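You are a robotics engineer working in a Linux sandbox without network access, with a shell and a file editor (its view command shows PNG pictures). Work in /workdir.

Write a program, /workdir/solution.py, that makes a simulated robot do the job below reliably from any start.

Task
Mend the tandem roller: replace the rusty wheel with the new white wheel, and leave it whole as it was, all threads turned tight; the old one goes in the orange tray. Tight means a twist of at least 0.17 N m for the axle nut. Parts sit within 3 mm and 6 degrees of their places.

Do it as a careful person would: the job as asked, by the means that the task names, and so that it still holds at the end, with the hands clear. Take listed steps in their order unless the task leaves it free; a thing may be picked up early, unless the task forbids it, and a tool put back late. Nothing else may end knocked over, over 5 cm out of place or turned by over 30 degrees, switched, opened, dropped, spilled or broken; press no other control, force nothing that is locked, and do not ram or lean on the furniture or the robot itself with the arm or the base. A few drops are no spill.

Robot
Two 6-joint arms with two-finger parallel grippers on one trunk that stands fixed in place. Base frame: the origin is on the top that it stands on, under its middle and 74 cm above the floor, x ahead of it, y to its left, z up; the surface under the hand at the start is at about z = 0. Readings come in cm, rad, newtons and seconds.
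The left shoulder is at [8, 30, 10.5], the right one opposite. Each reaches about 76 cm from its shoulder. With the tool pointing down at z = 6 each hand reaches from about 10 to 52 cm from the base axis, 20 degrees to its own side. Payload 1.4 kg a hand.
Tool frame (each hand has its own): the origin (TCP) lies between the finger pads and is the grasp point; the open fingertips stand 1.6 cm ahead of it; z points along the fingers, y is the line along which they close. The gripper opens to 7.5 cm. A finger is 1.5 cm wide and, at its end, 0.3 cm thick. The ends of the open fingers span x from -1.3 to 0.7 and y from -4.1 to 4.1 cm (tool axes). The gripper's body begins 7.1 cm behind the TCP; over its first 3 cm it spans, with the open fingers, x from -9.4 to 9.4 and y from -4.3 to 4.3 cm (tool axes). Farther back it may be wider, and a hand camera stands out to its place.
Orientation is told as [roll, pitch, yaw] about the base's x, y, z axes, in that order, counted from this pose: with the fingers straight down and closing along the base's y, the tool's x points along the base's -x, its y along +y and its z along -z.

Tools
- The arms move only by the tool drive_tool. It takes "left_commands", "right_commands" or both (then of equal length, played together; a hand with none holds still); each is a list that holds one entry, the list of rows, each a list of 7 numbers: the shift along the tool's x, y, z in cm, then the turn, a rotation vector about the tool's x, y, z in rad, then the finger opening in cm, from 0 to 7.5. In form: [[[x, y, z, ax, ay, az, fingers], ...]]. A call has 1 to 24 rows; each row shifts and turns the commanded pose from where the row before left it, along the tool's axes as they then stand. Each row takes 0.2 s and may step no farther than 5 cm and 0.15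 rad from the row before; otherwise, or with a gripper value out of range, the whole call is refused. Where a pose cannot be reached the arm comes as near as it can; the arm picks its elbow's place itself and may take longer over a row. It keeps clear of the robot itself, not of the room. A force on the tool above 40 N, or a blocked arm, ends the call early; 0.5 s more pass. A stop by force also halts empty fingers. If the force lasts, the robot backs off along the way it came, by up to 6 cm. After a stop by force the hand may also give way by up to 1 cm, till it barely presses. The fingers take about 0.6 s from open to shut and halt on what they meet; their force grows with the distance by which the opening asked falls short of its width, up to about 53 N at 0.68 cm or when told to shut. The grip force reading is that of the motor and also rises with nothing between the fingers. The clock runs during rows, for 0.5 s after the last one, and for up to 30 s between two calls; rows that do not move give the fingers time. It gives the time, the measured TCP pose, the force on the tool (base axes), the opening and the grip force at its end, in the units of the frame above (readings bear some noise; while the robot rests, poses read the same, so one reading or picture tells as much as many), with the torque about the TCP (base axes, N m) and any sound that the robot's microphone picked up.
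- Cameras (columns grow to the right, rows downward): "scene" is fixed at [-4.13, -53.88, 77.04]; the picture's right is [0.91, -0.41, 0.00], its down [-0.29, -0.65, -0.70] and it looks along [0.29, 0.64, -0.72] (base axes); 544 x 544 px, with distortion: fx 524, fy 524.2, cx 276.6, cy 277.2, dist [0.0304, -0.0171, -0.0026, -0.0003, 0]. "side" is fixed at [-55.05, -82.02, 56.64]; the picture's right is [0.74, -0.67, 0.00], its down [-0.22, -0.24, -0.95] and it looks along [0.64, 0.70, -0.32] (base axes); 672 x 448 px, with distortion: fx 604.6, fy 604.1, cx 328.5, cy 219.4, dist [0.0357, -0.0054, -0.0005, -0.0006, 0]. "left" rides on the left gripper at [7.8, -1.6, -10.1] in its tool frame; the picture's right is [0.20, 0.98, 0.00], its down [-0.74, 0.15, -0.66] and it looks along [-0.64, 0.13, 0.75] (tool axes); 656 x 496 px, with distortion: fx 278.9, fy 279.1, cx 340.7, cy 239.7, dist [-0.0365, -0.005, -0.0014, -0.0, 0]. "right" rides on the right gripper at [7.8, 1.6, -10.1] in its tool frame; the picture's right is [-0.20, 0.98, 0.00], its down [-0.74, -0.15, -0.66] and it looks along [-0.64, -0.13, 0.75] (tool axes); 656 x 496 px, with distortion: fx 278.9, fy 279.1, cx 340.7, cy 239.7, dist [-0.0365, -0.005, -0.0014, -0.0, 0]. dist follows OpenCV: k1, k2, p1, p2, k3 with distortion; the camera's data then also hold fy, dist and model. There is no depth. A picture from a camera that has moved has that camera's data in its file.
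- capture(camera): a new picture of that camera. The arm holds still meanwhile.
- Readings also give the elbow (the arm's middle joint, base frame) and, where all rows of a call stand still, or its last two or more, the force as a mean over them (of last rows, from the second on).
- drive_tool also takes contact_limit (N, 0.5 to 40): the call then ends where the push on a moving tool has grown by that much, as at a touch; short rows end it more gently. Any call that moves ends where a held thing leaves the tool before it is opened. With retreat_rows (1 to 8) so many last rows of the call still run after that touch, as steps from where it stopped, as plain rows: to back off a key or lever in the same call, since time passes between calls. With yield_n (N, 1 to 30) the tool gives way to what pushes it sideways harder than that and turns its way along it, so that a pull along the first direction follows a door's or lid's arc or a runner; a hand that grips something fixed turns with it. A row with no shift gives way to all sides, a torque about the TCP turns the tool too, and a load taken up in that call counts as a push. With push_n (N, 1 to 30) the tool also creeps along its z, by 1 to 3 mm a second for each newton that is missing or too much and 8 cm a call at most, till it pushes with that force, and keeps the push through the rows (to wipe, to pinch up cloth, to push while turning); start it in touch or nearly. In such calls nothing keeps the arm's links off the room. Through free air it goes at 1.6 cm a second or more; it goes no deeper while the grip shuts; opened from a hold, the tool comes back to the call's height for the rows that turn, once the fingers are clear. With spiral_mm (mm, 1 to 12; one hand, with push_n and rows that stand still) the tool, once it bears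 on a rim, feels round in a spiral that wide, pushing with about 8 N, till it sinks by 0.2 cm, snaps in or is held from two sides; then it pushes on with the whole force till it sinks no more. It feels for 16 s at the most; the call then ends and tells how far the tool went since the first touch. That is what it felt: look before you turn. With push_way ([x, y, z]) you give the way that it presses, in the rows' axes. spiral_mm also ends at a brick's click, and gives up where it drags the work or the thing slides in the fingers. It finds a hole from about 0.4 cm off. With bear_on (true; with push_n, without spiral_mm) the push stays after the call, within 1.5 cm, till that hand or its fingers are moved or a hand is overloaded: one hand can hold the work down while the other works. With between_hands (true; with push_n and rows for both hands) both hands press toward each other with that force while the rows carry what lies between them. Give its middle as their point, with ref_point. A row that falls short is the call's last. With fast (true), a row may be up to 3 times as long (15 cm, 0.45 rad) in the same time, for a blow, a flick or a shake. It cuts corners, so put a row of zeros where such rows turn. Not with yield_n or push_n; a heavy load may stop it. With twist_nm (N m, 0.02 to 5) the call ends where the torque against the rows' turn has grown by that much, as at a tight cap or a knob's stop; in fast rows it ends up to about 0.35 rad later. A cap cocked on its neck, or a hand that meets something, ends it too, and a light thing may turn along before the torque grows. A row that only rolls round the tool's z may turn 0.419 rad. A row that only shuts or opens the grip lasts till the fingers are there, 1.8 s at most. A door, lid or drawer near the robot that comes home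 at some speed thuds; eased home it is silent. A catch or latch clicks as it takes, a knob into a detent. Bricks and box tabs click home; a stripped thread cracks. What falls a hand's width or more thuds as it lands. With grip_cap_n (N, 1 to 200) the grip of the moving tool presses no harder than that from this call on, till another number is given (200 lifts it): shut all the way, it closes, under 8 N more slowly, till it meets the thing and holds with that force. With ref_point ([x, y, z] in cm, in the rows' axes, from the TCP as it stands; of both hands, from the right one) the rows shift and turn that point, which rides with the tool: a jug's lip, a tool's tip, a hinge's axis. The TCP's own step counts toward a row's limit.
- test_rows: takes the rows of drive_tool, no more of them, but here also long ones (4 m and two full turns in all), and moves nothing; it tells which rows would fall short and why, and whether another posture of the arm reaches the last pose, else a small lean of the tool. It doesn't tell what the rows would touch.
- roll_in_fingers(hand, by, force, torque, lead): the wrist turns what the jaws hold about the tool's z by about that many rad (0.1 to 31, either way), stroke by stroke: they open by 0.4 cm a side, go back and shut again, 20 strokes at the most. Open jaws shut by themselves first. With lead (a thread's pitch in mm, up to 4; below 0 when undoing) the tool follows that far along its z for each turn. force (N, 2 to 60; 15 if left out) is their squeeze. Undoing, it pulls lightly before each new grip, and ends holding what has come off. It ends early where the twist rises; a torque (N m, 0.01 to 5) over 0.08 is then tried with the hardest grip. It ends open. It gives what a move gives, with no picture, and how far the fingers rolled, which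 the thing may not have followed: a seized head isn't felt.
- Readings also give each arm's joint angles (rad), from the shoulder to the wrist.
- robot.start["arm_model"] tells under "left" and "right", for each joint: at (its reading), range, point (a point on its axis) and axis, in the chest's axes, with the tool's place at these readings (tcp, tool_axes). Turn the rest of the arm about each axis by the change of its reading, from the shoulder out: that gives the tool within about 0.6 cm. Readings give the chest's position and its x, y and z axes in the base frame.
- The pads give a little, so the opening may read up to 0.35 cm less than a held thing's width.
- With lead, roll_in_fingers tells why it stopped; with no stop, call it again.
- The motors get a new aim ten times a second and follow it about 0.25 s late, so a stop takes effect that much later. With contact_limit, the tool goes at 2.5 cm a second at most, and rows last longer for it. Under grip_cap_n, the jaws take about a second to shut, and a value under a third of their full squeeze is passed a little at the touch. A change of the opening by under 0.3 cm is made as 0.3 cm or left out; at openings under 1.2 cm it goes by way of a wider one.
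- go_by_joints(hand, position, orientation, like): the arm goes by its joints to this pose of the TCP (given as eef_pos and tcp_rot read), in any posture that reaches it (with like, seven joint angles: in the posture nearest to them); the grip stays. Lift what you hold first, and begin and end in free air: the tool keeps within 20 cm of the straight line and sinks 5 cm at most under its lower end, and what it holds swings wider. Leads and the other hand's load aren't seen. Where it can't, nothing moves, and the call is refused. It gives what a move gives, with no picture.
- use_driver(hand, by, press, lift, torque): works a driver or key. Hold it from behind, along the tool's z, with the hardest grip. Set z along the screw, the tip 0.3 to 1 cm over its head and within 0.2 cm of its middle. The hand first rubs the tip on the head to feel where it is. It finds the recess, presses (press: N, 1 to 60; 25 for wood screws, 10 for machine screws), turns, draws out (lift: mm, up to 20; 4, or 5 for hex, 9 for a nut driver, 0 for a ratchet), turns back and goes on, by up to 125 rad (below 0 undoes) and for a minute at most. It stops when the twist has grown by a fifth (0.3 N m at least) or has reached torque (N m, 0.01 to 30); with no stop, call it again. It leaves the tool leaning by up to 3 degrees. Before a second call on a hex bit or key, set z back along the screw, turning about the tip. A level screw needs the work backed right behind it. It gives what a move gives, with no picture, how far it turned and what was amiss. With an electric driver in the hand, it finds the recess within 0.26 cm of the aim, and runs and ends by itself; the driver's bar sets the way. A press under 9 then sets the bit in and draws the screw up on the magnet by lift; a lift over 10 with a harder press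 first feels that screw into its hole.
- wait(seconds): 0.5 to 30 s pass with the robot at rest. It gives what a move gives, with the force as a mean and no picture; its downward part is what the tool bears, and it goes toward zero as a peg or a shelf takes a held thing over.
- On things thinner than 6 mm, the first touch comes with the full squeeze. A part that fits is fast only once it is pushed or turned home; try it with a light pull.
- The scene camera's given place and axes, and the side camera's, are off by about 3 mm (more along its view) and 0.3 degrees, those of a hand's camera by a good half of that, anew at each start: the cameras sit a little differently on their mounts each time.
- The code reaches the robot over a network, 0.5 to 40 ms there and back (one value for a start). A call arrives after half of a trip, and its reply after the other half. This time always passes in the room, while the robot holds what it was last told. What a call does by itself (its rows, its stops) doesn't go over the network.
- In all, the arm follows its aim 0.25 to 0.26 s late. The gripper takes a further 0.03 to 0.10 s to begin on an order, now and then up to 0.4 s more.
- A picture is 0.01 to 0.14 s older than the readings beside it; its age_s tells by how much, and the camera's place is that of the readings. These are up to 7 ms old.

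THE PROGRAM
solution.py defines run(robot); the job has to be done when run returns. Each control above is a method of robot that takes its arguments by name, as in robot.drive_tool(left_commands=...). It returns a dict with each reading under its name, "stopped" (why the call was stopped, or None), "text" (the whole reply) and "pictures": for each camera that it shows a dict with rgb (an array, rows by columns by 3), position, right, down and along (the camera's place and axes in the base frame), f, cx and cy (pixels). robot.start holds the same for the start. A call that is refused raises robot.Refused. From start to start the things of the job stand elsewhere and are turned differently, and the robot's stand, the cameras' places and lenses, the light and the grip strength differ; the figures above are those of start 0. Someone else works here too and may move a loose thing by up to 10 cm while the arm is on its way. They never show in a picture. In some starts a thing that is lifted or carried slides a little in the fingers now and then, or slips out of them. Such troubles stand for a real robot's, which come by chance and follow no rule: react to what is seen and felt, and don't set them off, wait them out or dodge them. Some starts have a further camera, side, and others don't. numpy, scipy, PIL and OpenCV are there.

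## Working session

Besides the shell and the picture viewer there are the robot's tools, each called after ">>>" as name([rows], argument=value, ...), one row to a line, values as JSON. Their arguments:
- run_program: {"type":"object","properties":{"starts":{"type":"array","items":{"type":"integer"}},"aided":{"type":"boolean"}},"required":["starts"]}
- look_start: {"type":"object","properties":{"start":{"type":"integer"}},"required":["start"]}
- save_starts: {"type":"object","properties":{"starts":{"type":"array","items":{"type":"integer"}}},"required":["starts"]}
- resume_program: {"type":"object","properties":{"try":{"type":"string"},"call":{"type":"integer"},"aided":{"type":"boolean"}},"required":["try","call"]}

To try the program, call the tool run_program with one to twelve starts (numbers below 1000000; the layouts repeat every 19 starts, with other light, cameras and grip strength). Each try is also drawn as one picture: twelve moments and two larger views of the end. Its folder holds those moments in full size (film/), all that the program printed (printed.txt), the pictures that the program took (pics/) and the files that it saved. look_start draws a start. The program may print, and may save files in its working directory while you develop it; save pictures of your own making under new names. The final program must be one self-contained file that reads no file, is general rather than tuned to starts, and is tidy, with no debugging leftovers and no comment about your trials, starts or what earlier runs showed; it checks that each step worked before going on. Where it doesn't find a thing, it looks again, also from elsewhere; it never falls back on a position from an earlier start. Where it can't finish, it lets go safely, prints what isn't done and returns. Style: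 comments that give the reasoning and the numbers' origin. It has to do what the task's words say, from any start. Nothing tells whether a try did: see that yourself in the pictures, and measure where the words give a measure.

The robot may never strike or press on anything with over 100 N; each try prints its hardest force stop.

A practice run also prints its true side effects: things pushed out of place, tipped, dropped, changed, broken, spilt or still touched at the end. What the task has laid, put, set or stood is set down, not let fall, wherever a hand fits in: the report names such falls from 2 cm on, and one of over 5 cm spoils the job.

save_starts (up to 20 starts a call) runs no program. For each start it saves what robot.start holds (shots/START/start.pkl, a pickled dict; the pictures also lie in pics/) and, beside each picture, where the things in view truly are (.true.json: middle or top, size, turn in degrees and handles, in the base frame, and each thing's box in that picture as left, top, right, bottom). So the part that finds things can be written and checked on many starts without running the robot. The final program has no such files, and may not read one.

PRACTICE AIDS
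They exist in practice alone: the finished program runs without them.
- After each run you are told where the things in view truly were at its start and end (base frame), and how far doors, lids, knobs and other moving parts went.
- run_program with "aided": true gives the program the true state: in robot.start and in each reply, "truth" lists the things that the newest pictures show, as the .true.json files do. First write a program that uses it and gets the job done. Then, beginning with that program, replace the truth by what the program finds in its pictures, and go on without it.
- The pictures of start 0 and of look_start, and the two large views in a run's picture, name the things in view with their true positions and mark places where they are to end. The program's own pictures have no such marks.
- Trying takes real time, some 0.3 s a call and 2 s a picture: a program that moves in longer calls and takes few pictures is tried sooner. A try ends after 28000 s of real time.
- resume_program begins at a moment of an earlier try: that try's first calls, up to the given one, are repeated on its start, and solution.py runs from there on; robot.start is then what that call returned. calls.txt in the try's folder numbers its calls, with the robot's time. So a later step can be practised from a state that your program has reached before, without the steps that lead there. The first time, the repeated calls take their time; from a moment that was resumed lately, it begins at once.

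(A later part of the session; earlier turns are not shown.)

```bash
cd /workdir && sed -n 1,330p src/p/5_job.py
```

```text
# ----------------------------------------------------------------------------------------- the job

CLEAR = 1.2  # hand and load pass this high over things: twice what the arm strays, yet a part that slips falls little
TIGHT = 0.26  # N m beyond friction: half as much again as asked, and under half of what the grip can pass


def hold(part, yaw, pitch):
    """The part's pose in a hand that has taken it at this yaw and pitch."""
    return (Pose(part.tips, pointing_down(yaw, pitch)) * Pose(-TIPS * Z)).inv


class Job:
    def __init__(self, robot):
        self.robot = robot
        self.arms = [Arm(robot, side) for side in ("left", "right")]
        self.busy = None  # the arm that is away from home
        self.roller, self.tray, self.plate = Roller(), Tray(), Plate()
        self.nuts = [Nut(), Nut()]
        self.kept, self.rusty, self.spare = Wheel("white"), Wheel("rust"), Wheel("white")
        self.things = [Stand(), self.roller, self.tray, self.plate, self.kept, self.rusty, self.spare] + self.nuts
        self.tables = {}  # the table's colour in each fixed camera
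        self.rusty_side = None

    # Keeping clear of things.

    def standing(self, skip=()):
        held = [arm.part for arm in self.arms]
        return [thing for thing in self.things if thing.pose is not None and thing not in [*skip, *held]]

    def ground(self, points, margin, skip=()):
        """The height of whatever stands within margin of each point."""
        heights = np.zeros(points.shape[:-1])
        for thing in self.standing(skip):
            local = thing.pose.inv(points)
            for solid in thing.solids:
                top = thing.pose.p[2] + solid.top + (solid.radius + solid.half.max()) * np.sin(thing.pose.tilt)
                heights = np.where(solid.distance(local) < margin, np.maximum(heights, top), heights)
        return heights

    def safe_height(self, arm, pose):
        """The TCP's height, no less than that of pose, at which the hand and its load are clear there."""
        points = [*fingers(arm.opening), Z * TIPS]
        if arm.part:
            points += [arm.held(arm.part.underside * scale) for scale in (0, 0.5, 1)]
        points = pose(np.vstack(points))
        # The robot itself keeps clear of its own trunk and feet.
        return pose.p[2] + max(0.0, (self.ground(points, 1.0, self.things[:1]) + CLEAR - points[:, 2]).max())

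    def rise(self, arm, height):
        """Straight up. Friction and the load may hold the arm back, so it goes again till it is there."""
        start = arm.pose
        for extra in (0.0, 0.3, 0.6):
            if arm.pose.p[2] < height - 0.3:
                arm.travel(start.moved(Z * (height + extra - start.p[2])))
        if arm.pose.p[2] < height - 0.6:
            raise Trouble(f"the {arm.side} hand is held down")

    def go(self, arm, goal, opening=None):
        """Straight up till clear, then over whatever is in the way to the lowest clear pose above goal."""
        if self.busy not in (arm, None):
            self.park()
        self.busy = arm
        self.rise(arm, self.safe_height(arm, arm.pose))
        arm.opening = opening or arm.opening
        goal = goal.moved(Z * (self.safe_height(arm, goal) - goal.p[2]))
        poses = [arm.pose] + arm.between(arm.pose, goal, 2.0)
        if poses[0].apart(goal) > 1:  # ramps, not steps: the lagging arm cuts corners
            needs = np.array([self.safe_height(arm, pose) for pose in poses])
            heights = [(needs - 0.5 * np.array([pose.apart(other) for other in poses])).max() for pose in poses]
            self.rise(arm, heights[0] - 0.3)
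            poses = [pose.moved(Z * (height - pose.p[2])) for pose, height in zip(poses, heights)]
            poses += arm.between(poses[-1], goal, 1.0)
        arm.follow(poses[1:])

    def park(self):
        if self.busy:
            self.go(self.busy, self.busy.home)
            self.busy = None

    # Looking.

    def overview(self, camera="scene"):
        view = View(self.robot.capture(camera=camera)["pictures"][camera])
        for points in self.arms[0].links() + self.arms[1].links():
            view.blank(view.pose.inv(points), 1)
        if camera not in self.tables:  # most of what lies between the arms is bare table
            self.tables[camera] = view.usual_colour(grid(np.arange(10, 36, 0.5), np.arange(-25, 25, 0.5)))
        view.table = self.tables[camera]
        return view

    def look(self, arm):
        """A picture from the hand; if the roller is in it, the arm's model is corrected by it."""
        view = arm.capture()
        free = view.free.copy()
        if arm.part:
            outline = arm.part.underside
            view.blank(arm.mount.inv(arm.held(np.vstack([outline, outline + Z * arm.part.face]))))
        fit = fit_camera(view, self.roller, not arm.fixes)
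        view.gauged = fit.share > 0.6 and fit.count >= (30 if arm.fixes else 70)
        view.fit = fit
        if view.gauged:
            arm.fix(fit.pose * arm.mount.inv)
            view.pose = fit.pose
            if arm.table is None:
                around = grid(np.arange(-12, 9, 0.5), np.arange(-17, 17, 0.5))
                view.table = arm.table = view.usual_colour(self.roller.pose(around)[Roller.base.distance(around) > 1][None])
        view.free = free
        return view

    def vantage(self, arm, point, height, twist=0.0):
        """A pose from which the hand's camera, which looks ahead, sees point; no farther out than is easy."""
        bearing = arm.bearing(point)
        out = np.clip(np.hypot(*(point - arm.pivots[0])[:2]) - 3, 21, 38)
        return Pose(arm.pivots[0] * (1, 1, 0) + turn(Z * bearing) @ (out, 0, height), pointing_down(bearing + twist))

    def gauge(self, arm):
        """An arm's first look at the roller, from well above, since till then it may be 2 cm off."""
        for twist in (0, 0.6, -0.6):
            if not arm.fixes:
                if arm.mount is None:
                    arm.capture()
                self.go(arm, self.vantage(arm, self.roller.pose.p, 10, twist))
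                self.look(arm)
        if not arm.fixes:
            raise Trouble(f"the {arm.side} camera does not find the roller")

    def lookouts(self):
        """Pictures of the table from ever more places. Each move of an arm also clears the fixed camera's view."""
        yield self.overview()
        if self.busy:
            self.park()
            yield self.overview()
        if "side" in self.robot.start["pictures"]:
            yield self.overview("side")
        for arm, inward in zip(self.arms, (-1, 1)):
            for bearing in (0.1, 0.7, 1.2):
                self.go(arm, self.vantage(arm, arm.pivots[0] + turn(Z * bearing * inward) @ X * 24, 14))
                if arm.table is not None:
                    yield self.look(arm)
                yield self.overview()

    def in_bounds(self, pose):
        """The leaflet, with its pictures of the parts, stands 10 cm or more beyond the studs: keep off it."""
        return pose.p[0] < self.roller.pose.p[0] + 7

    def leads(self, view, thing, heights=(0.0, 1.4, 3.4)):
        """Sightings of the thing, on the table or on the roller's levels, that are not a known twin of it."""
        twins = [other for other in self.standing([thing]) if other.name == thing.name]
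        return [pose for height in heights[:1 if thing is self.tray else 3] for pose in sightings(view, thing, height)
                if self.in_bounds(pose) and abs(self.support(thing, pose) - height) < 1.0
                and all(pose.apart(twin.pose) > thing.extent * 1.4 for twin in twins)]

    def support(self, thing, pose):
        """The height at which the thing would come to lie there."""
        return 0.0 if thing is self.tray else self.ground(pose(thing.underside), 0.0, [thing]).max()

    def recognise(self, view, thing, guess):
        """The fit of the thing near guess in a hand's picture, or None."""
        guesses = [guess] if thing is not self.plate else [guess, guess * level((1.4, 0, 0), np.pi)]
        spread = (1.0, 1.0, 0.3, 0.03, 0.03, 0.1)
        reaches = (30, 20, 12, 8, 4, 3, 2) if thing is self.tray else (10, 6, 4, 3, 2, 2)
        fit = max((fit_thing(view, thing, start, spread, reaches=reaches) for start in guesses),
                  key=lambda fit: fit.count)
        self.last = fit
        return fit if fit.share > 0.6 and fit.count >= 25 and likeness(view, thing, fit.pose) > 0.5 else None

    def pinpoint(self, view, thing):
        """Updates the thing's pose from a hand's picture, also if it has been moved. Tells if it is there."""
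        fits = [self.recognise(view, thing, thing.pose)]
        if fits[0] is None or fits[0].share < 0.8:
            leads = sorted(self.leads(view, thing), key=thing.pose.apart)
            fits += [self.recognise(view, thing, lead) for lead in leads[:4]]
        if any(fits):
            pose = max(filter(None, fits), key=lambda fit: fit.share).pose
            thing.pose = pose if pose.tilt > 0.08 else level(pose.p, pose.yaw)
        return any(fits)

    def search(self, thing, confirm):
        """Tries where the thing was last seen, then each sighting in ever more pictures, till confirm holds."""
        found = thing.pose is not None and confirm()
        for view in () if found else self.lookouts():
            for thing.pose in self.leads(view, thing)[:2]:
                found = confirm()
                if found:
                    return found
        if not found:
            thing.pose = None
            raise Trouble(f"the {thing.name} is not to be found")
        return found

    # Choosing how to hold a part and where to put it.

    def best_hold(self, arm, part, held, pose):
        """(merit, tool pose): the best way for the arm to have the part at pose. No merit below 0 will do."""
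        # The part must go straight up and down over the whole stud; elsewhere a centimetre is enough.
        lift = STUD_TOP + 0.5 - pose.p[2] if self.on_stud(part, pose) else 1.0
        hand = np.vstack([*fingers(part.width + part.play), BODY])
        options = [(-1.0, None)]
        for spin in np.arange(0, 2 * np.pi, np.pi / 12) if part.round else [0]:
            tool = pose * level((0, 0, 0), spin) * held.inv
            twist, points = abs(wrap(tool.yaw - arm.bearing(tool.p))), tool(hand)
            gaps = sum((self.ground(points, margin, [part]) < np.maximum(points[:, 2], 0) + 0.1).all()
                       for margin in (0.15, 0.5, 1.0))
            if gaps and twist < 2.1:
                room = min(arm.room(tool), arm.room(tool.moved(Z * lift)), 0.2) - 0.04
                options.append((room + (room > 0) * (0.05 * gaps - 0.02 * twist), tool))
        return max(options, key=lambda option: option[0])

    def on_stud(self, part, pose):
        hole = pose(Y * STUD_Y) if part is self.plate else pose.p
        return any(np.hypot(*(self.roller.seat(side, 0).p - hole)[:2]) < 0.5 for side in (-1, 1))

    def plan(self, part, places, arms):
        """(arm, held): a hand and a hold that serve at all the places, or None. Upright holds come first."""
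        options = []
        for pitch in (0, -0.25, 0.25):
            for yaw in [0] if part.round else [-np.pi / 2, np.pi / 2]:
                held = hold(part, yaw, pitch)
                for arm in arms:
                    merit = min(self.best_hold(arm, part, held, place)[0] for place in places)
                    if merit > 0:
                        options.append((merit + 0.04 * (arm is self.busy) - 0.2 * abs(pitch), arm, held))
            if any(option[0] > 0.1 for option in options):
                break
        return max(options, key=lambda option: option[0])[1:] if options else None

    def free_spot(self, part, usable):
        """The nearest usable place for the part where fresh pictures show bare table all round it."""
        views = [self.overview()] + ([self.look(self.busy)] if self.busy and self.busy.fixes else [])
        bare = np.any([seen & masks["table"] for masks, seen in (view.colours(TABLE) for view in views)], 0)
        bare = cv2.medianBlur(bare.astype(np.uint8), 5)
        empty = (self.ground(TABLE, 0.5, [part]) == 0) & (np.linalg.norm(TABLE, axis=-1) > 13)
        spots = [level(p, self.roller.pose.yaw) for p in TABLE[::6, ::6][empty[::6, ::6]]
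                 if p[0] < self.roller.pose.p[0] + 2]  # not beyond the roller, where the leaflet stands
        spots.sort(key=part.pose.apart)
        for mask in (empty * bare, empty):  # if the arms hide too much, what is known of the table must do
            space = cv2.distanceTransform(np.pad(mask.astype(np.uint8), 1), cv2.DIST_L2, 5)[1:-1, 1:-1] * STEP
            for spot in spots:
                cells = (spot(part.underside) - TABLE[0, 0])[None, :, 1::-1] / STEP
                if View.sample(space, cells).min() > 2.2 and usable(spot):
                    return spot
        raise Trouble(f"there is no free place for the {part.name}")

    # Picking and placing.

    def approach(self, part, target):
        """Brings a hand over the part and sees it there. Gives (arm, held), or None if it is not there."""
        for _ in range(4):
            plan = (target and self.plan(part, [part.pose, target], self.arms)) or self.plan(part, [part.pose], self.arms)
            if plan is None:
                return None
            (arm, held), before = plan, part.pose
            self.gauge(arm)
            self.go(arm, self.best_hold(arm, part, held, before)[1], part.width + part.play)
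            if not self.pinpoint(self.look(arm), part):
                return None
            if before.apart(part.pose) < 0.8 and (part.round or abs(wrap(before.yaw - part.pose.yaw)) < 0.1):
                return plan
        return None

    def take(self, part, target):
        arm, held = self.search(part, lambda: self.approach(part, target))
        tool = self.best_hold(arm, part, held, part.pose)[1]
        if tool is None:
            raise Trouble(f"the fingers do not fit round the {part.name}")
        self.lower_onto(arm, tool)
        arm.jaws(max(0, part.width - 1))  # 0.7 short of the width gives the full squeeze
        self.lift(arm, part, held)
        return arm

    def lower_onto(self, arm, tool):
        over = tool.moved(Z * (arm.pose.p[2] - tool.p[2]))
        if arm.pose.apart(over) > 0.25 or abs(wrap(arm.pose.yaw - tool.yaw)) > 0.1:
            arm.travel(over)
        arm.travel(tool, 0.7)
        if arm.pose.p[2] > tool.p[2] + 0.7 or arm.settle(tool, within=(0.2, 0.12, 0.025, 0.05), tries=6) > 3:
            raise Trouble("the fingers met something on their way down")

    def lift(self, arm, part, held):
        """Raises the part just gripped till a picture shows it clear of all that is round it."""
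        lay = arm.pose.inv(part.pose(part.tips))  # the pads centre and square it; along them it stays as it lay
        arm.part, arm.held = part, held.moved((lay - held(part.tips)) * (1, 0, 1))
        self.check_grip(arm)
        for _ in range(3):
            self.rise(arm, self.safe_height(arm, arm.pose))
            self.measure(arm)
            if self.safe_height(arm, arm.pose) < arm.pose.p[2] + CLEAR / 2:
                return
        raise Trouble(f"the {part.name} does not come up with the hand")

    def check_grip(self, arm):
        if not arm.grips(arm.part):
            raise Trouble(f"the {arm.part.name} is not between the fingers")

    def measure(self, arm):
        """Looks how the part sits in the fingers now. It can slide along the pads and swivel between them."""
        self.check_grip(arm)
        view, part = self.look(arm), arm.part
        if part.round:
            view.free = view.whole  # these hide the fingers, not the other way round
        tool = arm.pose
        for shift, swivel in [(0, 0), (0.5, 0), (0, 0.3), (0, -0.3), (0.5, 0.3), (0.5, -0.3)]:
            guess = tool * Pose(Z * (TIPS + shift), turn(Y * swivel)) * Pose(-Z * TIPS) * arm.held
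            fit = self.last = fit_thing(view, part, guess, (0.3, 0.05, 0.3, 0.01, 0.1, 0.01), tool.R)
            if fit.share > 0.6:
                arm.held, part.pose = tool.inv * fit.pose, fit.pose
                return
        raise Trouble(f"the {part.name} does not sit in the fingers as it should")

    def carry(self, arm, target):
        """Takes the held part to just above target; gives target turned as the hand will set it down."""
        merit, tool = self.best_hold(arm, arm.part, arm.held, target)
        if merit <= 0:
            raise Trouble(f"the {arm.part.name} cannot be set down as it is held")
        self.go(arm, tool)
        target = tool * arm.held
        self.measure(arm)
        return target

    def put(self, arm, target):
        """Sets the held part down at target and checks by a fresh picture that it lies there."""
        part = arm.part
        if self.tray.holds(target):  # the tray is loose: see from above its rim that it is still there
            self.carry(arm, target.moved(Z * 4))
            if not self.pinpoint(self.look(arm), self.tray):
                self.tray.pose = None
                raise Trouble("the tray has gone")
            target = self.tray.seat()
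        target = self.carry(arm, target)
        if self.on_stud(part, target):
```

```bash
cd /workdir && sed -n 330,640p src/p/5_job.py; cat src/dev.py; cat tmp/sum.sh
```

```text
        if self.on_stud(part, target):
            self.find_stud(arm, target)
        for push in (0.2, 0.5, 0.8):  # each 0.1 cm too deep presses with about 2 N
            arm.travel(target.moved(-push * Z) * arm.held.inv, 0.5, free=False)
            self.check_grip(arm)
            if (arm.pose * arm.held).p[2] < target.p[2] + 0.25:
                break
        self.let_go(arm)
        if not self.lies_at(arm, part, target):
            raise Trouble(f"the {part.name} does not lie where it was put")

    def let_go(self, arm):
        part, pose = arm.part, arm.pose * arm.held
        arm.send([arm.q], free=False, fast=True)  # no more push, so that the hand does not jump
        arm.jaws(part.width + part.play)
        part.pose, arm.part = level(pose.p, pose.yaw), None
        self.rise(arm, self.safe_height(arm, arm.pose))

    def find_stud(self, arm, target):
        """Gets the held part's hole over the stud's tip and 0.3 cm down it.

        The tip's chamfer takes up about 0.15 cm. If the part stays on top, try a little way off: first along
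        the line of sight, in which the camera tells least.
        """
        part, middle = arm.part, arm.held.p
        holes = np.outer((-1, 1) if part is self.plate else (0,), Y * STUD_Y)
        for along, across in [(0, 0), (0, 0), (1, 0), (-1, 0), (0, 1), (0, -1), (2, 0), (-2, 0)]:
            aside = turn(Z * arm.pose.yaw) @ (0.12 * along, 0.12 * across, 0)
            entry = target.moved(aside + Z * (STUD_TOP + 0.25 - target.p[2]))
            arm.travel(entry * arm.held.inv, 0.5)
            for _ in range(3):
                arm.settle(entry * arm.held.inv, middle, (0.06, 0.1, 0.015, 0.012 if part is self.plate else 0.05))
                self.measure(arm)
                if np.abs(part.pose(holes) - entry(holes))[:, :2].max() < 0.08:
                    break
            arm.travel(entry.moved(-0.75 * Z) * arm.held.inv, 0.25, free=False)
            self.measure(arm)
            if part.pose(holes)[:, 2].max() < STUD_TOP - 0.17:
                return
        raise Trouble(f"the {part.name} does not go on the stud")

    def lies_at(self, arm, part, target):
        if not self.pinpoint(self.look(arm), part):
            return False
        if not self.on_stud(part, target):
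            return self.tray.holds(part.pose) == self.tray.holds(target)
        if self.on_stud(part, part.pose) and abs(part.pose.p[2] - target.p[2]) < 0.25 and part.pose.tilt < 0.1:
            part.pose = target
            return True
        return False

    def recover(self, arm):
        """After a mishap: sets down what is still held, or notes where it may have fallen, and lifts the hand."""
        if arm.part and arm.grips(arm.part):
            part = arm.part
            part.pose = arm.pose * arm.held
            try:
                spot = self.free_spot(part, lambda spot: self.best_hold(arm, part, arm.held, spot)[0] > 0)
                tool = self.best_hold(arm, part, arm.held, spot)[1]
                self.go(arm, tool)
                arm.travel(tool, 0.5, free=False)
            except Trouble as trouble:
                print("While setting down:", trouble)
        if arm.part:
            part = arm.part
            self.let_go(arm)
            part.pose = level((*part.pose.p[:2], self.support(part, part.pose)), part.pose.yaw)
        else:
            arm.jaws(max(arm.opening, arm.width + 1.2, 2.5) if arm.opening < 6 else arm.opening)
            self.rise(arm, self.safe_height(arm, arm.pose))

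    def persist(self, step, *args):
        """Does a step, starting it afresh after each mishap."""
        for tries_left in range(5, -1, -1):
            try:
                return step(*args)
            except Trouble as trouble:
                if not tries_left:
                    raise
                print(f"Trying again: {trouble}.")
                if self.busy:
                    self.recover(self.busy)

    def move(self, part, target):
        """Takes the part to target, by way of the table if no one hand reaches both places."""
        for _ in range(3):
            arm = self.take(part, target)
            direct = self.best_hold(arm, part, arm.held, target)[0] > 0
            goal = target if direct else self.free_spot(part, lambda spot: (
                self.best_hold(arm, part, arm.held, spot)[0] > 0 and self.plan(part, [spot, target], self.arms)))
            self.put(arm, goal)
            if direct:
                return
        raise Trouble(f"the {part.name} cannot be brought to its place")

    def set_aside(self, arm):
        part = arm.part
        spot = self.free_spot(part, lambda spot: self.best_hold(arm, part, arm.held, spot)[0] > 0.15)
        self.put(arm, spot)

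    # The nuts. The last joint turns a little over half a turn, so they are turned stroke by stroke.

    def stroke_range(self, nut):
        """(arm, low, high): the arm that can swing farthest round the nut, and between which yaws.

        Far out the wrist cannot bend enough for an upright hand, so the nut may be gripped at a slant.
        """
        options = []
        for arm in self.arms:
            far = np.hypot(*(nut.pose.p - arm.pivots[0])[:2])
            for nut.pitch in (0.0, -0.12):
                run = []
                for yaw in arm.bearing(nut.pose.p) + np.arange(-2.2, 2.2, 0.05):
                    run = run + [yaw] if arm.room(self.nut_grip(nut, yaw).moved(Z)) > 0.09 else []
                    if run:
                        options.append((run[-1] - run[0] - 0.03 * far + 5 * nut.pitch, nut.pitch, arm, run[0], run[-1]))
        if not options:
            raise Trouble("no hand reaches the nut")
        _, nut.pitch, *best = max(options, key=lambda option: option[0])
        return best

    def nut_grip(self, nut, yaw):
        """The fingertips stay 0.4 cm off the plate, more than the arm strays in a swing."""
        return level((*nut.pose.p[:2], max(nut.pose.p[2], NUT_SEAT + 0.1)), yaw) * hold(nut, 0, nut.pitch).inv

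    def nut_height(self, arm, nut):
        """Sees how far the nut is up its stud; None if it is not there."""
        view = self.look(arm)
        fit = self.last = fit_thing(view, nut, nut.pose, (0.04, 0.04, 0.4, 0.01, 0.01, 0.01))
        if fit.share < 0.6 or likeness(view, nut, fit.pose) < 0.5:
            return None
        nut.pose = level((*nut.pose.p[:2], fit.pose.p[2]))
        return fit.pose.p[2]

    def straddle(self, arm, nut, yaw):
        """Comes down round the nut on its stud, fingers open. Tells if the nut is there."""
        self.gauge(arm)
        self.go(arm, self.nut_grip(nut, yaw), nut.width + nut.play)
        if self.nut_height(arm, nut) is None:
            return False
        self.lower_onto(arm, self.nut_grip(nut, yaw))
        return True

    def swing_back(self, arm, nut, yaw):
        bearing = arm.bearing(nut.pose.p)
        now = bearing + wrap(arm.pose.yaw - bearing)
        arm.opening = nut.width + nut.play
        arm.roll(self.nut_grip(nut, now), nut.pose.p, yaw - now, free=True)
        arm.settle(self.nut_grip(nut, yaw), within=(0.25, 0.18, 0.03, 0.2), tries=4)

    def squared(self, arm, nut):
        """The pose into which the closing fingers pull the hand."""
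        here = Pose(arm.pose.p, pointing_down(arm.pose.yaw, nut.pitch))
        return here * Pose(Y * here.inv(nut.pose.p)[1])

    def unscrew(self, nut, side):
        """Turns the nut off its stud and lays it on the table."""
        if nut.pose is None or not self.on_stud(nut, nut.pose):
            return self.search(nut, lambda: self.approach(nut, None))
        nut.pose = self.roller.seat(side, max(NUT_SEAT, min(THREAD_START, nut.pose.p[2])))
        arm, low, high = self.stroke_range(nut)
        if not self.straddle(arm, nut, low):
            return self.search(nut, lambda: self.approach(nut, None))
        gain = LEAD * (high - low) / (2 * np.pi)
        for stroke in range(int(3 * (THREAD_START - NUT_SEAT) / gain)):
            if stroke % 3 == 2:
                self.nut_height(arm, nut)
            start, arm.opening = self.squared(arm, nut), nut.width - 1
            # Once most of the thread is undone, each stroke ends with a pull: the hand rises if the nut is off.
            pull = 0.6 * (max(stroke * gain, nut.pose.p[2] - NUT_SEAT) > 0.35)
            stop = arm.roll(start, nut.pose.p, high - low, gain, pull)
            if stop or not arm.grips(nut):
                raise Trouble("the fingers slid off the nut")
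            risen = arm.pose.p[2] - start.p[2]
            if pull and risen > gain + 0.35:
                nut.pose = nut.pose.moved(Z * risen)
                self.lift(arm, nut, hold(nut, 0, nut.pitch))
                return self.set_aside(arm)
            nut.pose = nut.pose.moved(Z * gain * (nut.pose.p[2] < THREAD_START))
            self.swing_back(arm, nut, low)
        raise Trouble("the nut does not come off")

    def screw_on(self, nut, side):
        """Sets the nut on its stud, runs it down and tightens it."""
        if nut.pose is None or not self.on_stud(nut, nut.pose):
            self.move(nut, self.roller.seat(side, THREAD_START))
        arm, low, high = self.stroke_range(nut)
        if not self.straddle(arm, nut, high):
            nut.pose = None
            raise Trouble("the nut is not on its stud")
        gain = LEAD * (high - low) / (2 * np.pi)
        for stroke in range(int(3 * (THREAD_START - NUT_SEAT) / gain)):
            start, arm.opening = self.squared(arm, nut), nut.width - 1
            push = 0.2 * (nut.pose.p[2] > THREAD_START - 0.15)  # till the thread has caught
            # The stop comes up to 0.35 rad late, which adds about 0.25 N m: still less than the grip passes.
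            stop = arm.roll(start.moved(-Z * push), nut.pose.p, low - high, -gain, twist_nm=0.12)
            if not arm.grips(nut):
                raise Trouble("the fingers slid off the nut")
            nut.pose = nut.pose.moved(-Z * gain * (not stop and nut.pose.p[2] > NUT_SEAT))
            self.swing_back(arm, nut, (low + high) / 2 + 0.5 if stop else high)
            if stop or stroke % 3 == 2:
                height = self.nut_height(arm, nut)
                if height is None:
                    raise Trouble("the nut is not to be seen on its stud")
                if stop and height < NUT_SEAT + 0.15 and self.tighten(arm, nut):
                    arm.jaws(nut.width + nut.play)
                    return self.rise(arm, self.safe_height(arm, arm.pose))
                if stop:
                    self.swing_back(arm, nut, high)
        raise Trouble("the nut does not come down tight")

    def tighten(self, arm, nut):
        """Turns in steps of 3 degrees (0.04 N m each on a seated nut) till the torque read says it is tight."""
        arm.roll(self.nut_grip(nut, arm.pose.yaw), nut.pose.p, -0.2, free=True)
        friction = max(arm.torque, 0.03)  # what turning the open hand the same way reads
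        start, torques = self.squared(arm, nut), [0.0]
        arm.jaws(nut.width - 1)
        for step in range(16):
            arm.roll(Pose(nut.pose.p, turn(-Z * 0.05 * step)) * start.moved(-nut.pose.p), nut.pose.p, -0.05)
            torques.append(arm.torque - friction)
            if min(torques[-2:]) > TIGHT:
                break
        self.torques = torques
        return sorted(torques)[-2] > TIGHT - 0.04 and arm.grips(nut)

    # The steps.

    def find_roller(self):
        """It is nearly the same either way round, so both ways are fitted."""
        for view in self.lookouts():
            fits = [fit_thing(view, self.roller, guess * flip, (1, 1, 0.001, 1e-4, 1e-4, 0.05), reaches=(5, 3, 2, 2))
                    for guess in sightings(view, self.roller, 0.0) for flip in (Pose(), level((1.2, 0, 0), np.pi))]
            fits = [fit for fit in fits if fit.share > 0.8 and fit.count > 85]  # about half of its outline
            if fits:
                pose = max(fits, key=lambda fit: fit.count).pose
                self.last = max(fits, key=lambda fit: fit.count)
                self.roller.pose = level(pose.p, pose.yaw)
                self.plate.pose = self.roller.seat(0, PLATE_SEAT)
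                for side, nut, wheel in zip((-1, 1), self.nuts, (self.rusty, self.kept)):
                    nut.pose, wheel.pose = self.roller.seat(side, NUT_SEAT), self.roller.seat(side, WHEEL_SEAT)
                for thing in (self.tray, self.spare):
                    thing.pose = next(iter(self.leads(view, thing, [0.0])), None)
                return
        raise Trouble("the roller is not to be found")

    def lift_plate(self):
        if self.plate.pose is None or self.plate.pose.p[2] > 1:
            self.set_aside(self.take(self.plate, None))
        else:
            self.search(self.plate, lambda: self.approach(self.plate, None))

    def tell_wheels(self):
        """With the plate off, both wheels lie open to view."""
        for view in self.lookouts():
            rust = {side: likeness(view, self.rusty, self.roller.seat(side, WHEEL_SEAT)) for side in (-1, 1)}
            side = max(rust, key=rust.get)
            if rust[side] > rust[-side] + 0.3:
                self.rusty_side = side
                self.rusty.pose, self.kept.pose = (self.roller.seat(s, WHEEL_SEAT) for s in (side, -side))
                return
        raise Trouble("the rusty wheel cannot be told from the good one")

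    def see_tray(self):
        arm = min(self.arms, key=lambda arm: np.linalg.norm(arm.pivots[0] - self.tray.pose.p))
        self.gauge(arm)
        self.go(arm, self.vantage(arm, self.tray.pose.p, 10))
        return self.pinpoint(self.look(arm), self.tray)

    def discard_rusty(self):
        self.search(self.tray, self.see_tray)
        self.move(self.rusty, self.tray.seat())

    def fit_spare(self):
        self.move(self.spare, self.roller.seat(self.rusty_side, WHEEL_SEAT))

    def fit_plate(self):
        self.move(self.plate, self.roller.seat(0, PLATE_SEAT))

    def steps(self):
        return [("find the roller", self.find_roller),
                ("take the first nut off", self.unscrew, self.nuts[1], 1),
                ("take the second nut off", self.unscrew, self.nuts[0], -1),
                ("lift the side plate off", self.lift_plate),
                ("tell which wheel is rusty", self.tell_wheels),
                ("put the rusty wheel in the tray", self.discard_rusty),
                ("put the new wheel on", self.fit_spare),
                ("put the side plate back", self.fit_plate),
                ("tighten the first nut", self.screw_on, self.nuts[1], 1),
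                ("tighten the second nut", self.screw_on, self.nuts[0], -1)]


def run(robot):
    job = Job(robot)
    steps = job.steps()
    try:
        while steps:
            job.persist(*steps[0][1:])
            steps.pop(0)
        print("The roller is mended.")
    except (Trouble, robot.Refused) as trouble:
        print(f"Stopped: {trouble}. Not done: {', '.join(step[0] for step in steps)}.")
        if job.busy:
            job.recover(job.busy)
    job.park()
"""Development wrapper: logs, saves pictures and the job's state. Not part of the solution."""
import pickle, time, traceback, numpy as np
import sol
from sol import *
np.set_printoptions(linewidth=250, suppress=True, precision=2)
class Spy:
    def __init__(s, robot, n=0):
        s.r, s.start, s.Refused, s.n, s.t, s.truth = robot, robot.start, robot.Refused, n, robot.start.get('time_s', 0), None
    def __getattr__(s, k):
        f = getattr(s.r, k)
        def g(**kw):
            r = f(**kw); s.n += 1; s.last = r; s.t = r.get('time_s', s.t); s.truth = r.get('truth', s.truth)
            if k == 'drive_tool':
                extra = [l[:110] for l in r['text'].split('\n') if not l.startswith(('time_s', 'left_', 'right_', 'chest', 'stops so far')) and 'joints allow' not in l]
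                if extra: log('!!', extra)
            return r
        return g
G = {}
def log(*a):
    s = G['spy']; print(f'[{s.n} {s.t:.0f}s]', *a, file=G['f'], flush=True)
def rel(p):
    return G['job'].roller.pose.inv(p) if G['job'].roller.pose is not None else p
def true_near(name, p):
    """truth of the nearest thing of that name, in the true roller frame"""
    s = G['spy']
    if not s.truth or 'O' not in G: return ''
    key = {'new white wheel': 'white wheel'}.get(name, name)
    c = [(np.array([*t['centre'][:2], t['foot_top_z'][0]]) - G['O'] - (0.7 * (key == 'side plate'), 0, 0), t['tilt'], t['yaw']) for t in s.truth if t['name'] == key and 'centre' in t]
    if not c: return 'true: unseen'
    b = min(c, key=lambda c: np.linalg.norm(c[0] - p)); return f'true {b[0]} tilt {b[1]} yaw {b[2]}'
def freeze(job):
    keep = [(o, o.robot) for o in [job] + job.arms]
    for o, _ in keep: o.robot = None
    last, job.last = getattr(job, 'last', None), None
    b = pickle.dumps(job)
    for o, r in keep: o.robot = r
    job.last = last
    return b
def patch():
    def wrap_(cls, name, after=None, before=None):
        f = getattr(cls, name)
        def g(self, *a, **k):
            if before: before(self, *a, **k)
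            r = f(self, *a, **k)
            if after: after(self, r, *a, **k)
            return r
        setattr(cls, name, g)
    def keep(job, v, tag):
        s = G['spy']; pic = list(s.last['pictures'].values())[0]
        pickle.dump(dict(pictures={tag: pic}, side=tag, cam=(v.pose.p, v.pose.R), table=v.table, free=np.packbits(v.free), job=freeze(job), truth=s.truth, O=G.get('O')), open(f'v{s.n:04d}_{tag}.pkl', 'wb'))
    def b_look(job, arm): G['before'] = arm.pose
    def a_look(job, v, arm):
        g = G['before'].gap(arm.pose)
        log('look', arm.side, v.fit.count, round(v.fit.share, 2), 'corr' if v.gauged else 'NOFIX', g[:3], np.degrees(g[3:]).round(1), 'at', rel(arm.pose.p), 'yaw', round(np.degrees(arm.pose.yaw)), 'tilt', round(np.degrees(arm.pose.tilt), 1), 'w', arm.width)
        keep(job, v, arm.side)
    wrap_(Job, 'look', a_look, b_look)
    wrap_(Job, 'overview', lambda job, v, camera='scene': (log('overview', camera), keep(job, v, camera)))
    def fit_log(tag, job, thing, extra=''):
        f = job.last; p = rel(f.pose.p)
        log('  ', tag, thing.name, f.count, round(f.share, 2), p, 'tilt', round(np.degrees(f.pose.tilt), 1), 'yaw', round(np.degrees(f.pose.yaw), 1), extra, true_near(thing.name, p))
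    wrap_(Job, 'recognise', lambda job, r, v, thing, guess, *a, **k: fit_log('seen' if r else 'NOT', job, thing, round(likeness(v, thing, job.last.pose), 2)))
    wrap_(Job, 'nut_height', lambda job, r, arm, nut: fit_log('height' if r else 'NOT', job, nut))
    wrap_(Job, 'measure', lambda job, r, arm, *a, **k: fit_log('held', job, arm.part, f'{arm.held.p} x {job.last.x}'))
    wrap_(Job, 'tighten', lambda job, r, arm, nut: log('tighten', r, np.array(job.torques)))
    wrap_(Job, 'free_spot', lambda job, r, part, u: log('spot', part.name, rel(r.p)))
    wrap_(Job, 'go', before=lambda job, arm, goal, *a, **k: log('go', arm.side, rel(goal.p), round(np.degrees(goal.yaw)), 'tilt', round(np.degrees(goal.tilt))))
    def b_settle(arm, *a, **k): G['n0'] = G['spy'].n
    wrap_(Arm, 'settle', lambda arm, r, *a, **k: G['spy'].n > G['n0'] and log('   settle', round(r, 2), 'calls', G['spy'].n - G['n0']), b_settle)
    def state(arm): return rel(arm.pose.p), 'yaw', round(np.degrees(arm.pose.yaw)), 'tilt', round(np.degrees(arm.pose.tilt), 1), 'w', arm.width, 'g', arm.reply[arm.side + '_grasp_force'], 'F', arm.reply[arm.side + '_wrist_force'], 'T', arm.torque
    wrap_(Arm, 'roll', lambda arm, r, start, c, by, *a, **k: abs(by) > .1 and log('   roll', round(np.degrees(by)), *state(arm), true_near('axle nut', rel(c))))
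    wrap_(Arm, 'travel', lambda arm, r, goal, *a, **k: log('   travel', rel(goal.p), '->', *state(arm)))
    wrap_(Arm, 'jaws', lambda arm, r, o: log('   jaws', o, *state(arm)))
    def b_rec(job, arm): log('RECOVER', arm.side, arm.part and arm.part.name)
    wrap_(Job, 'recover', before=b_rec)
    def pr(*a):
        log('PRINT', *a); G['np'] = G.get('np', 0) + 1
        if G['np'] < 5 or a[0] in ('done', 'FAILED'): print(' '.join(map(str, a))[:120])
        if G['np'] > 8 and a[0].startswith('Trying'): raise RuntimeError('too many troubles')
    sol.print = pr
def run(robot, resume=None, only=None, call=None):
    t0 = time.time(); G['f'] = open('log.txt', 'w')
    spy = G['spy'] = Spy(robot); first = 0
    patch()
    if resume:
        d = pickle.load(open('/workdir/runs/' + resume, 'rb')); job = pickle.loads(d['job']); first, spy.n = d['step'], d['n']
        if d.get('O') is not None: G['O'] = d['O']
        for o in [job] + job.arms: o.robot = spy
    else:
        job = Job(spy)
        if 'truth' in robot.start:
            G['O'] = np.array([[*t['centre'][:2], 0] for t in robot.start['truth'] if t['name'] == 'side plate'][0]) - (0.7, 0, 0)
    G['job'] = job
    if callable(only): return only(job)
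    steps = job.steps()
    try:
        for i in range(first, len(steps)):
            if only and i not in only: continue
            pickle.dump(dict(job=freeze(job), step=i, n=spy.n, O=G.get('O')), open(f'state{i}.pkl', 'wb'))
            log('=== STEP', i, steps[i][0], f'real {time.time() - t0:.0f}s')
            job.persist(*steps[i][1:])
        job.park(); sol.print('done')
    except Exception as e:
        log(traceback.format_exc()); sol.print('FAILED', steps[i][0], repr(e))
    log('cal', [getattr(a, 'cal', None) for a in job.arms], f'real {time.time() - t0:.0f}s')
#!/bin/sh
# one line per step: calls/time, plus troubles and tighten results
for d in "$@"; do echo "## $d: $(grep -E '=== STEP' $d/log.txt | awk '{printf "%s:%s%s ", $5,$1,$2}')"; grep -E "PRINT|tighten (True|False)|!!" $d/log.txt | cut -c1-190 | head -${N:-8}; done
```

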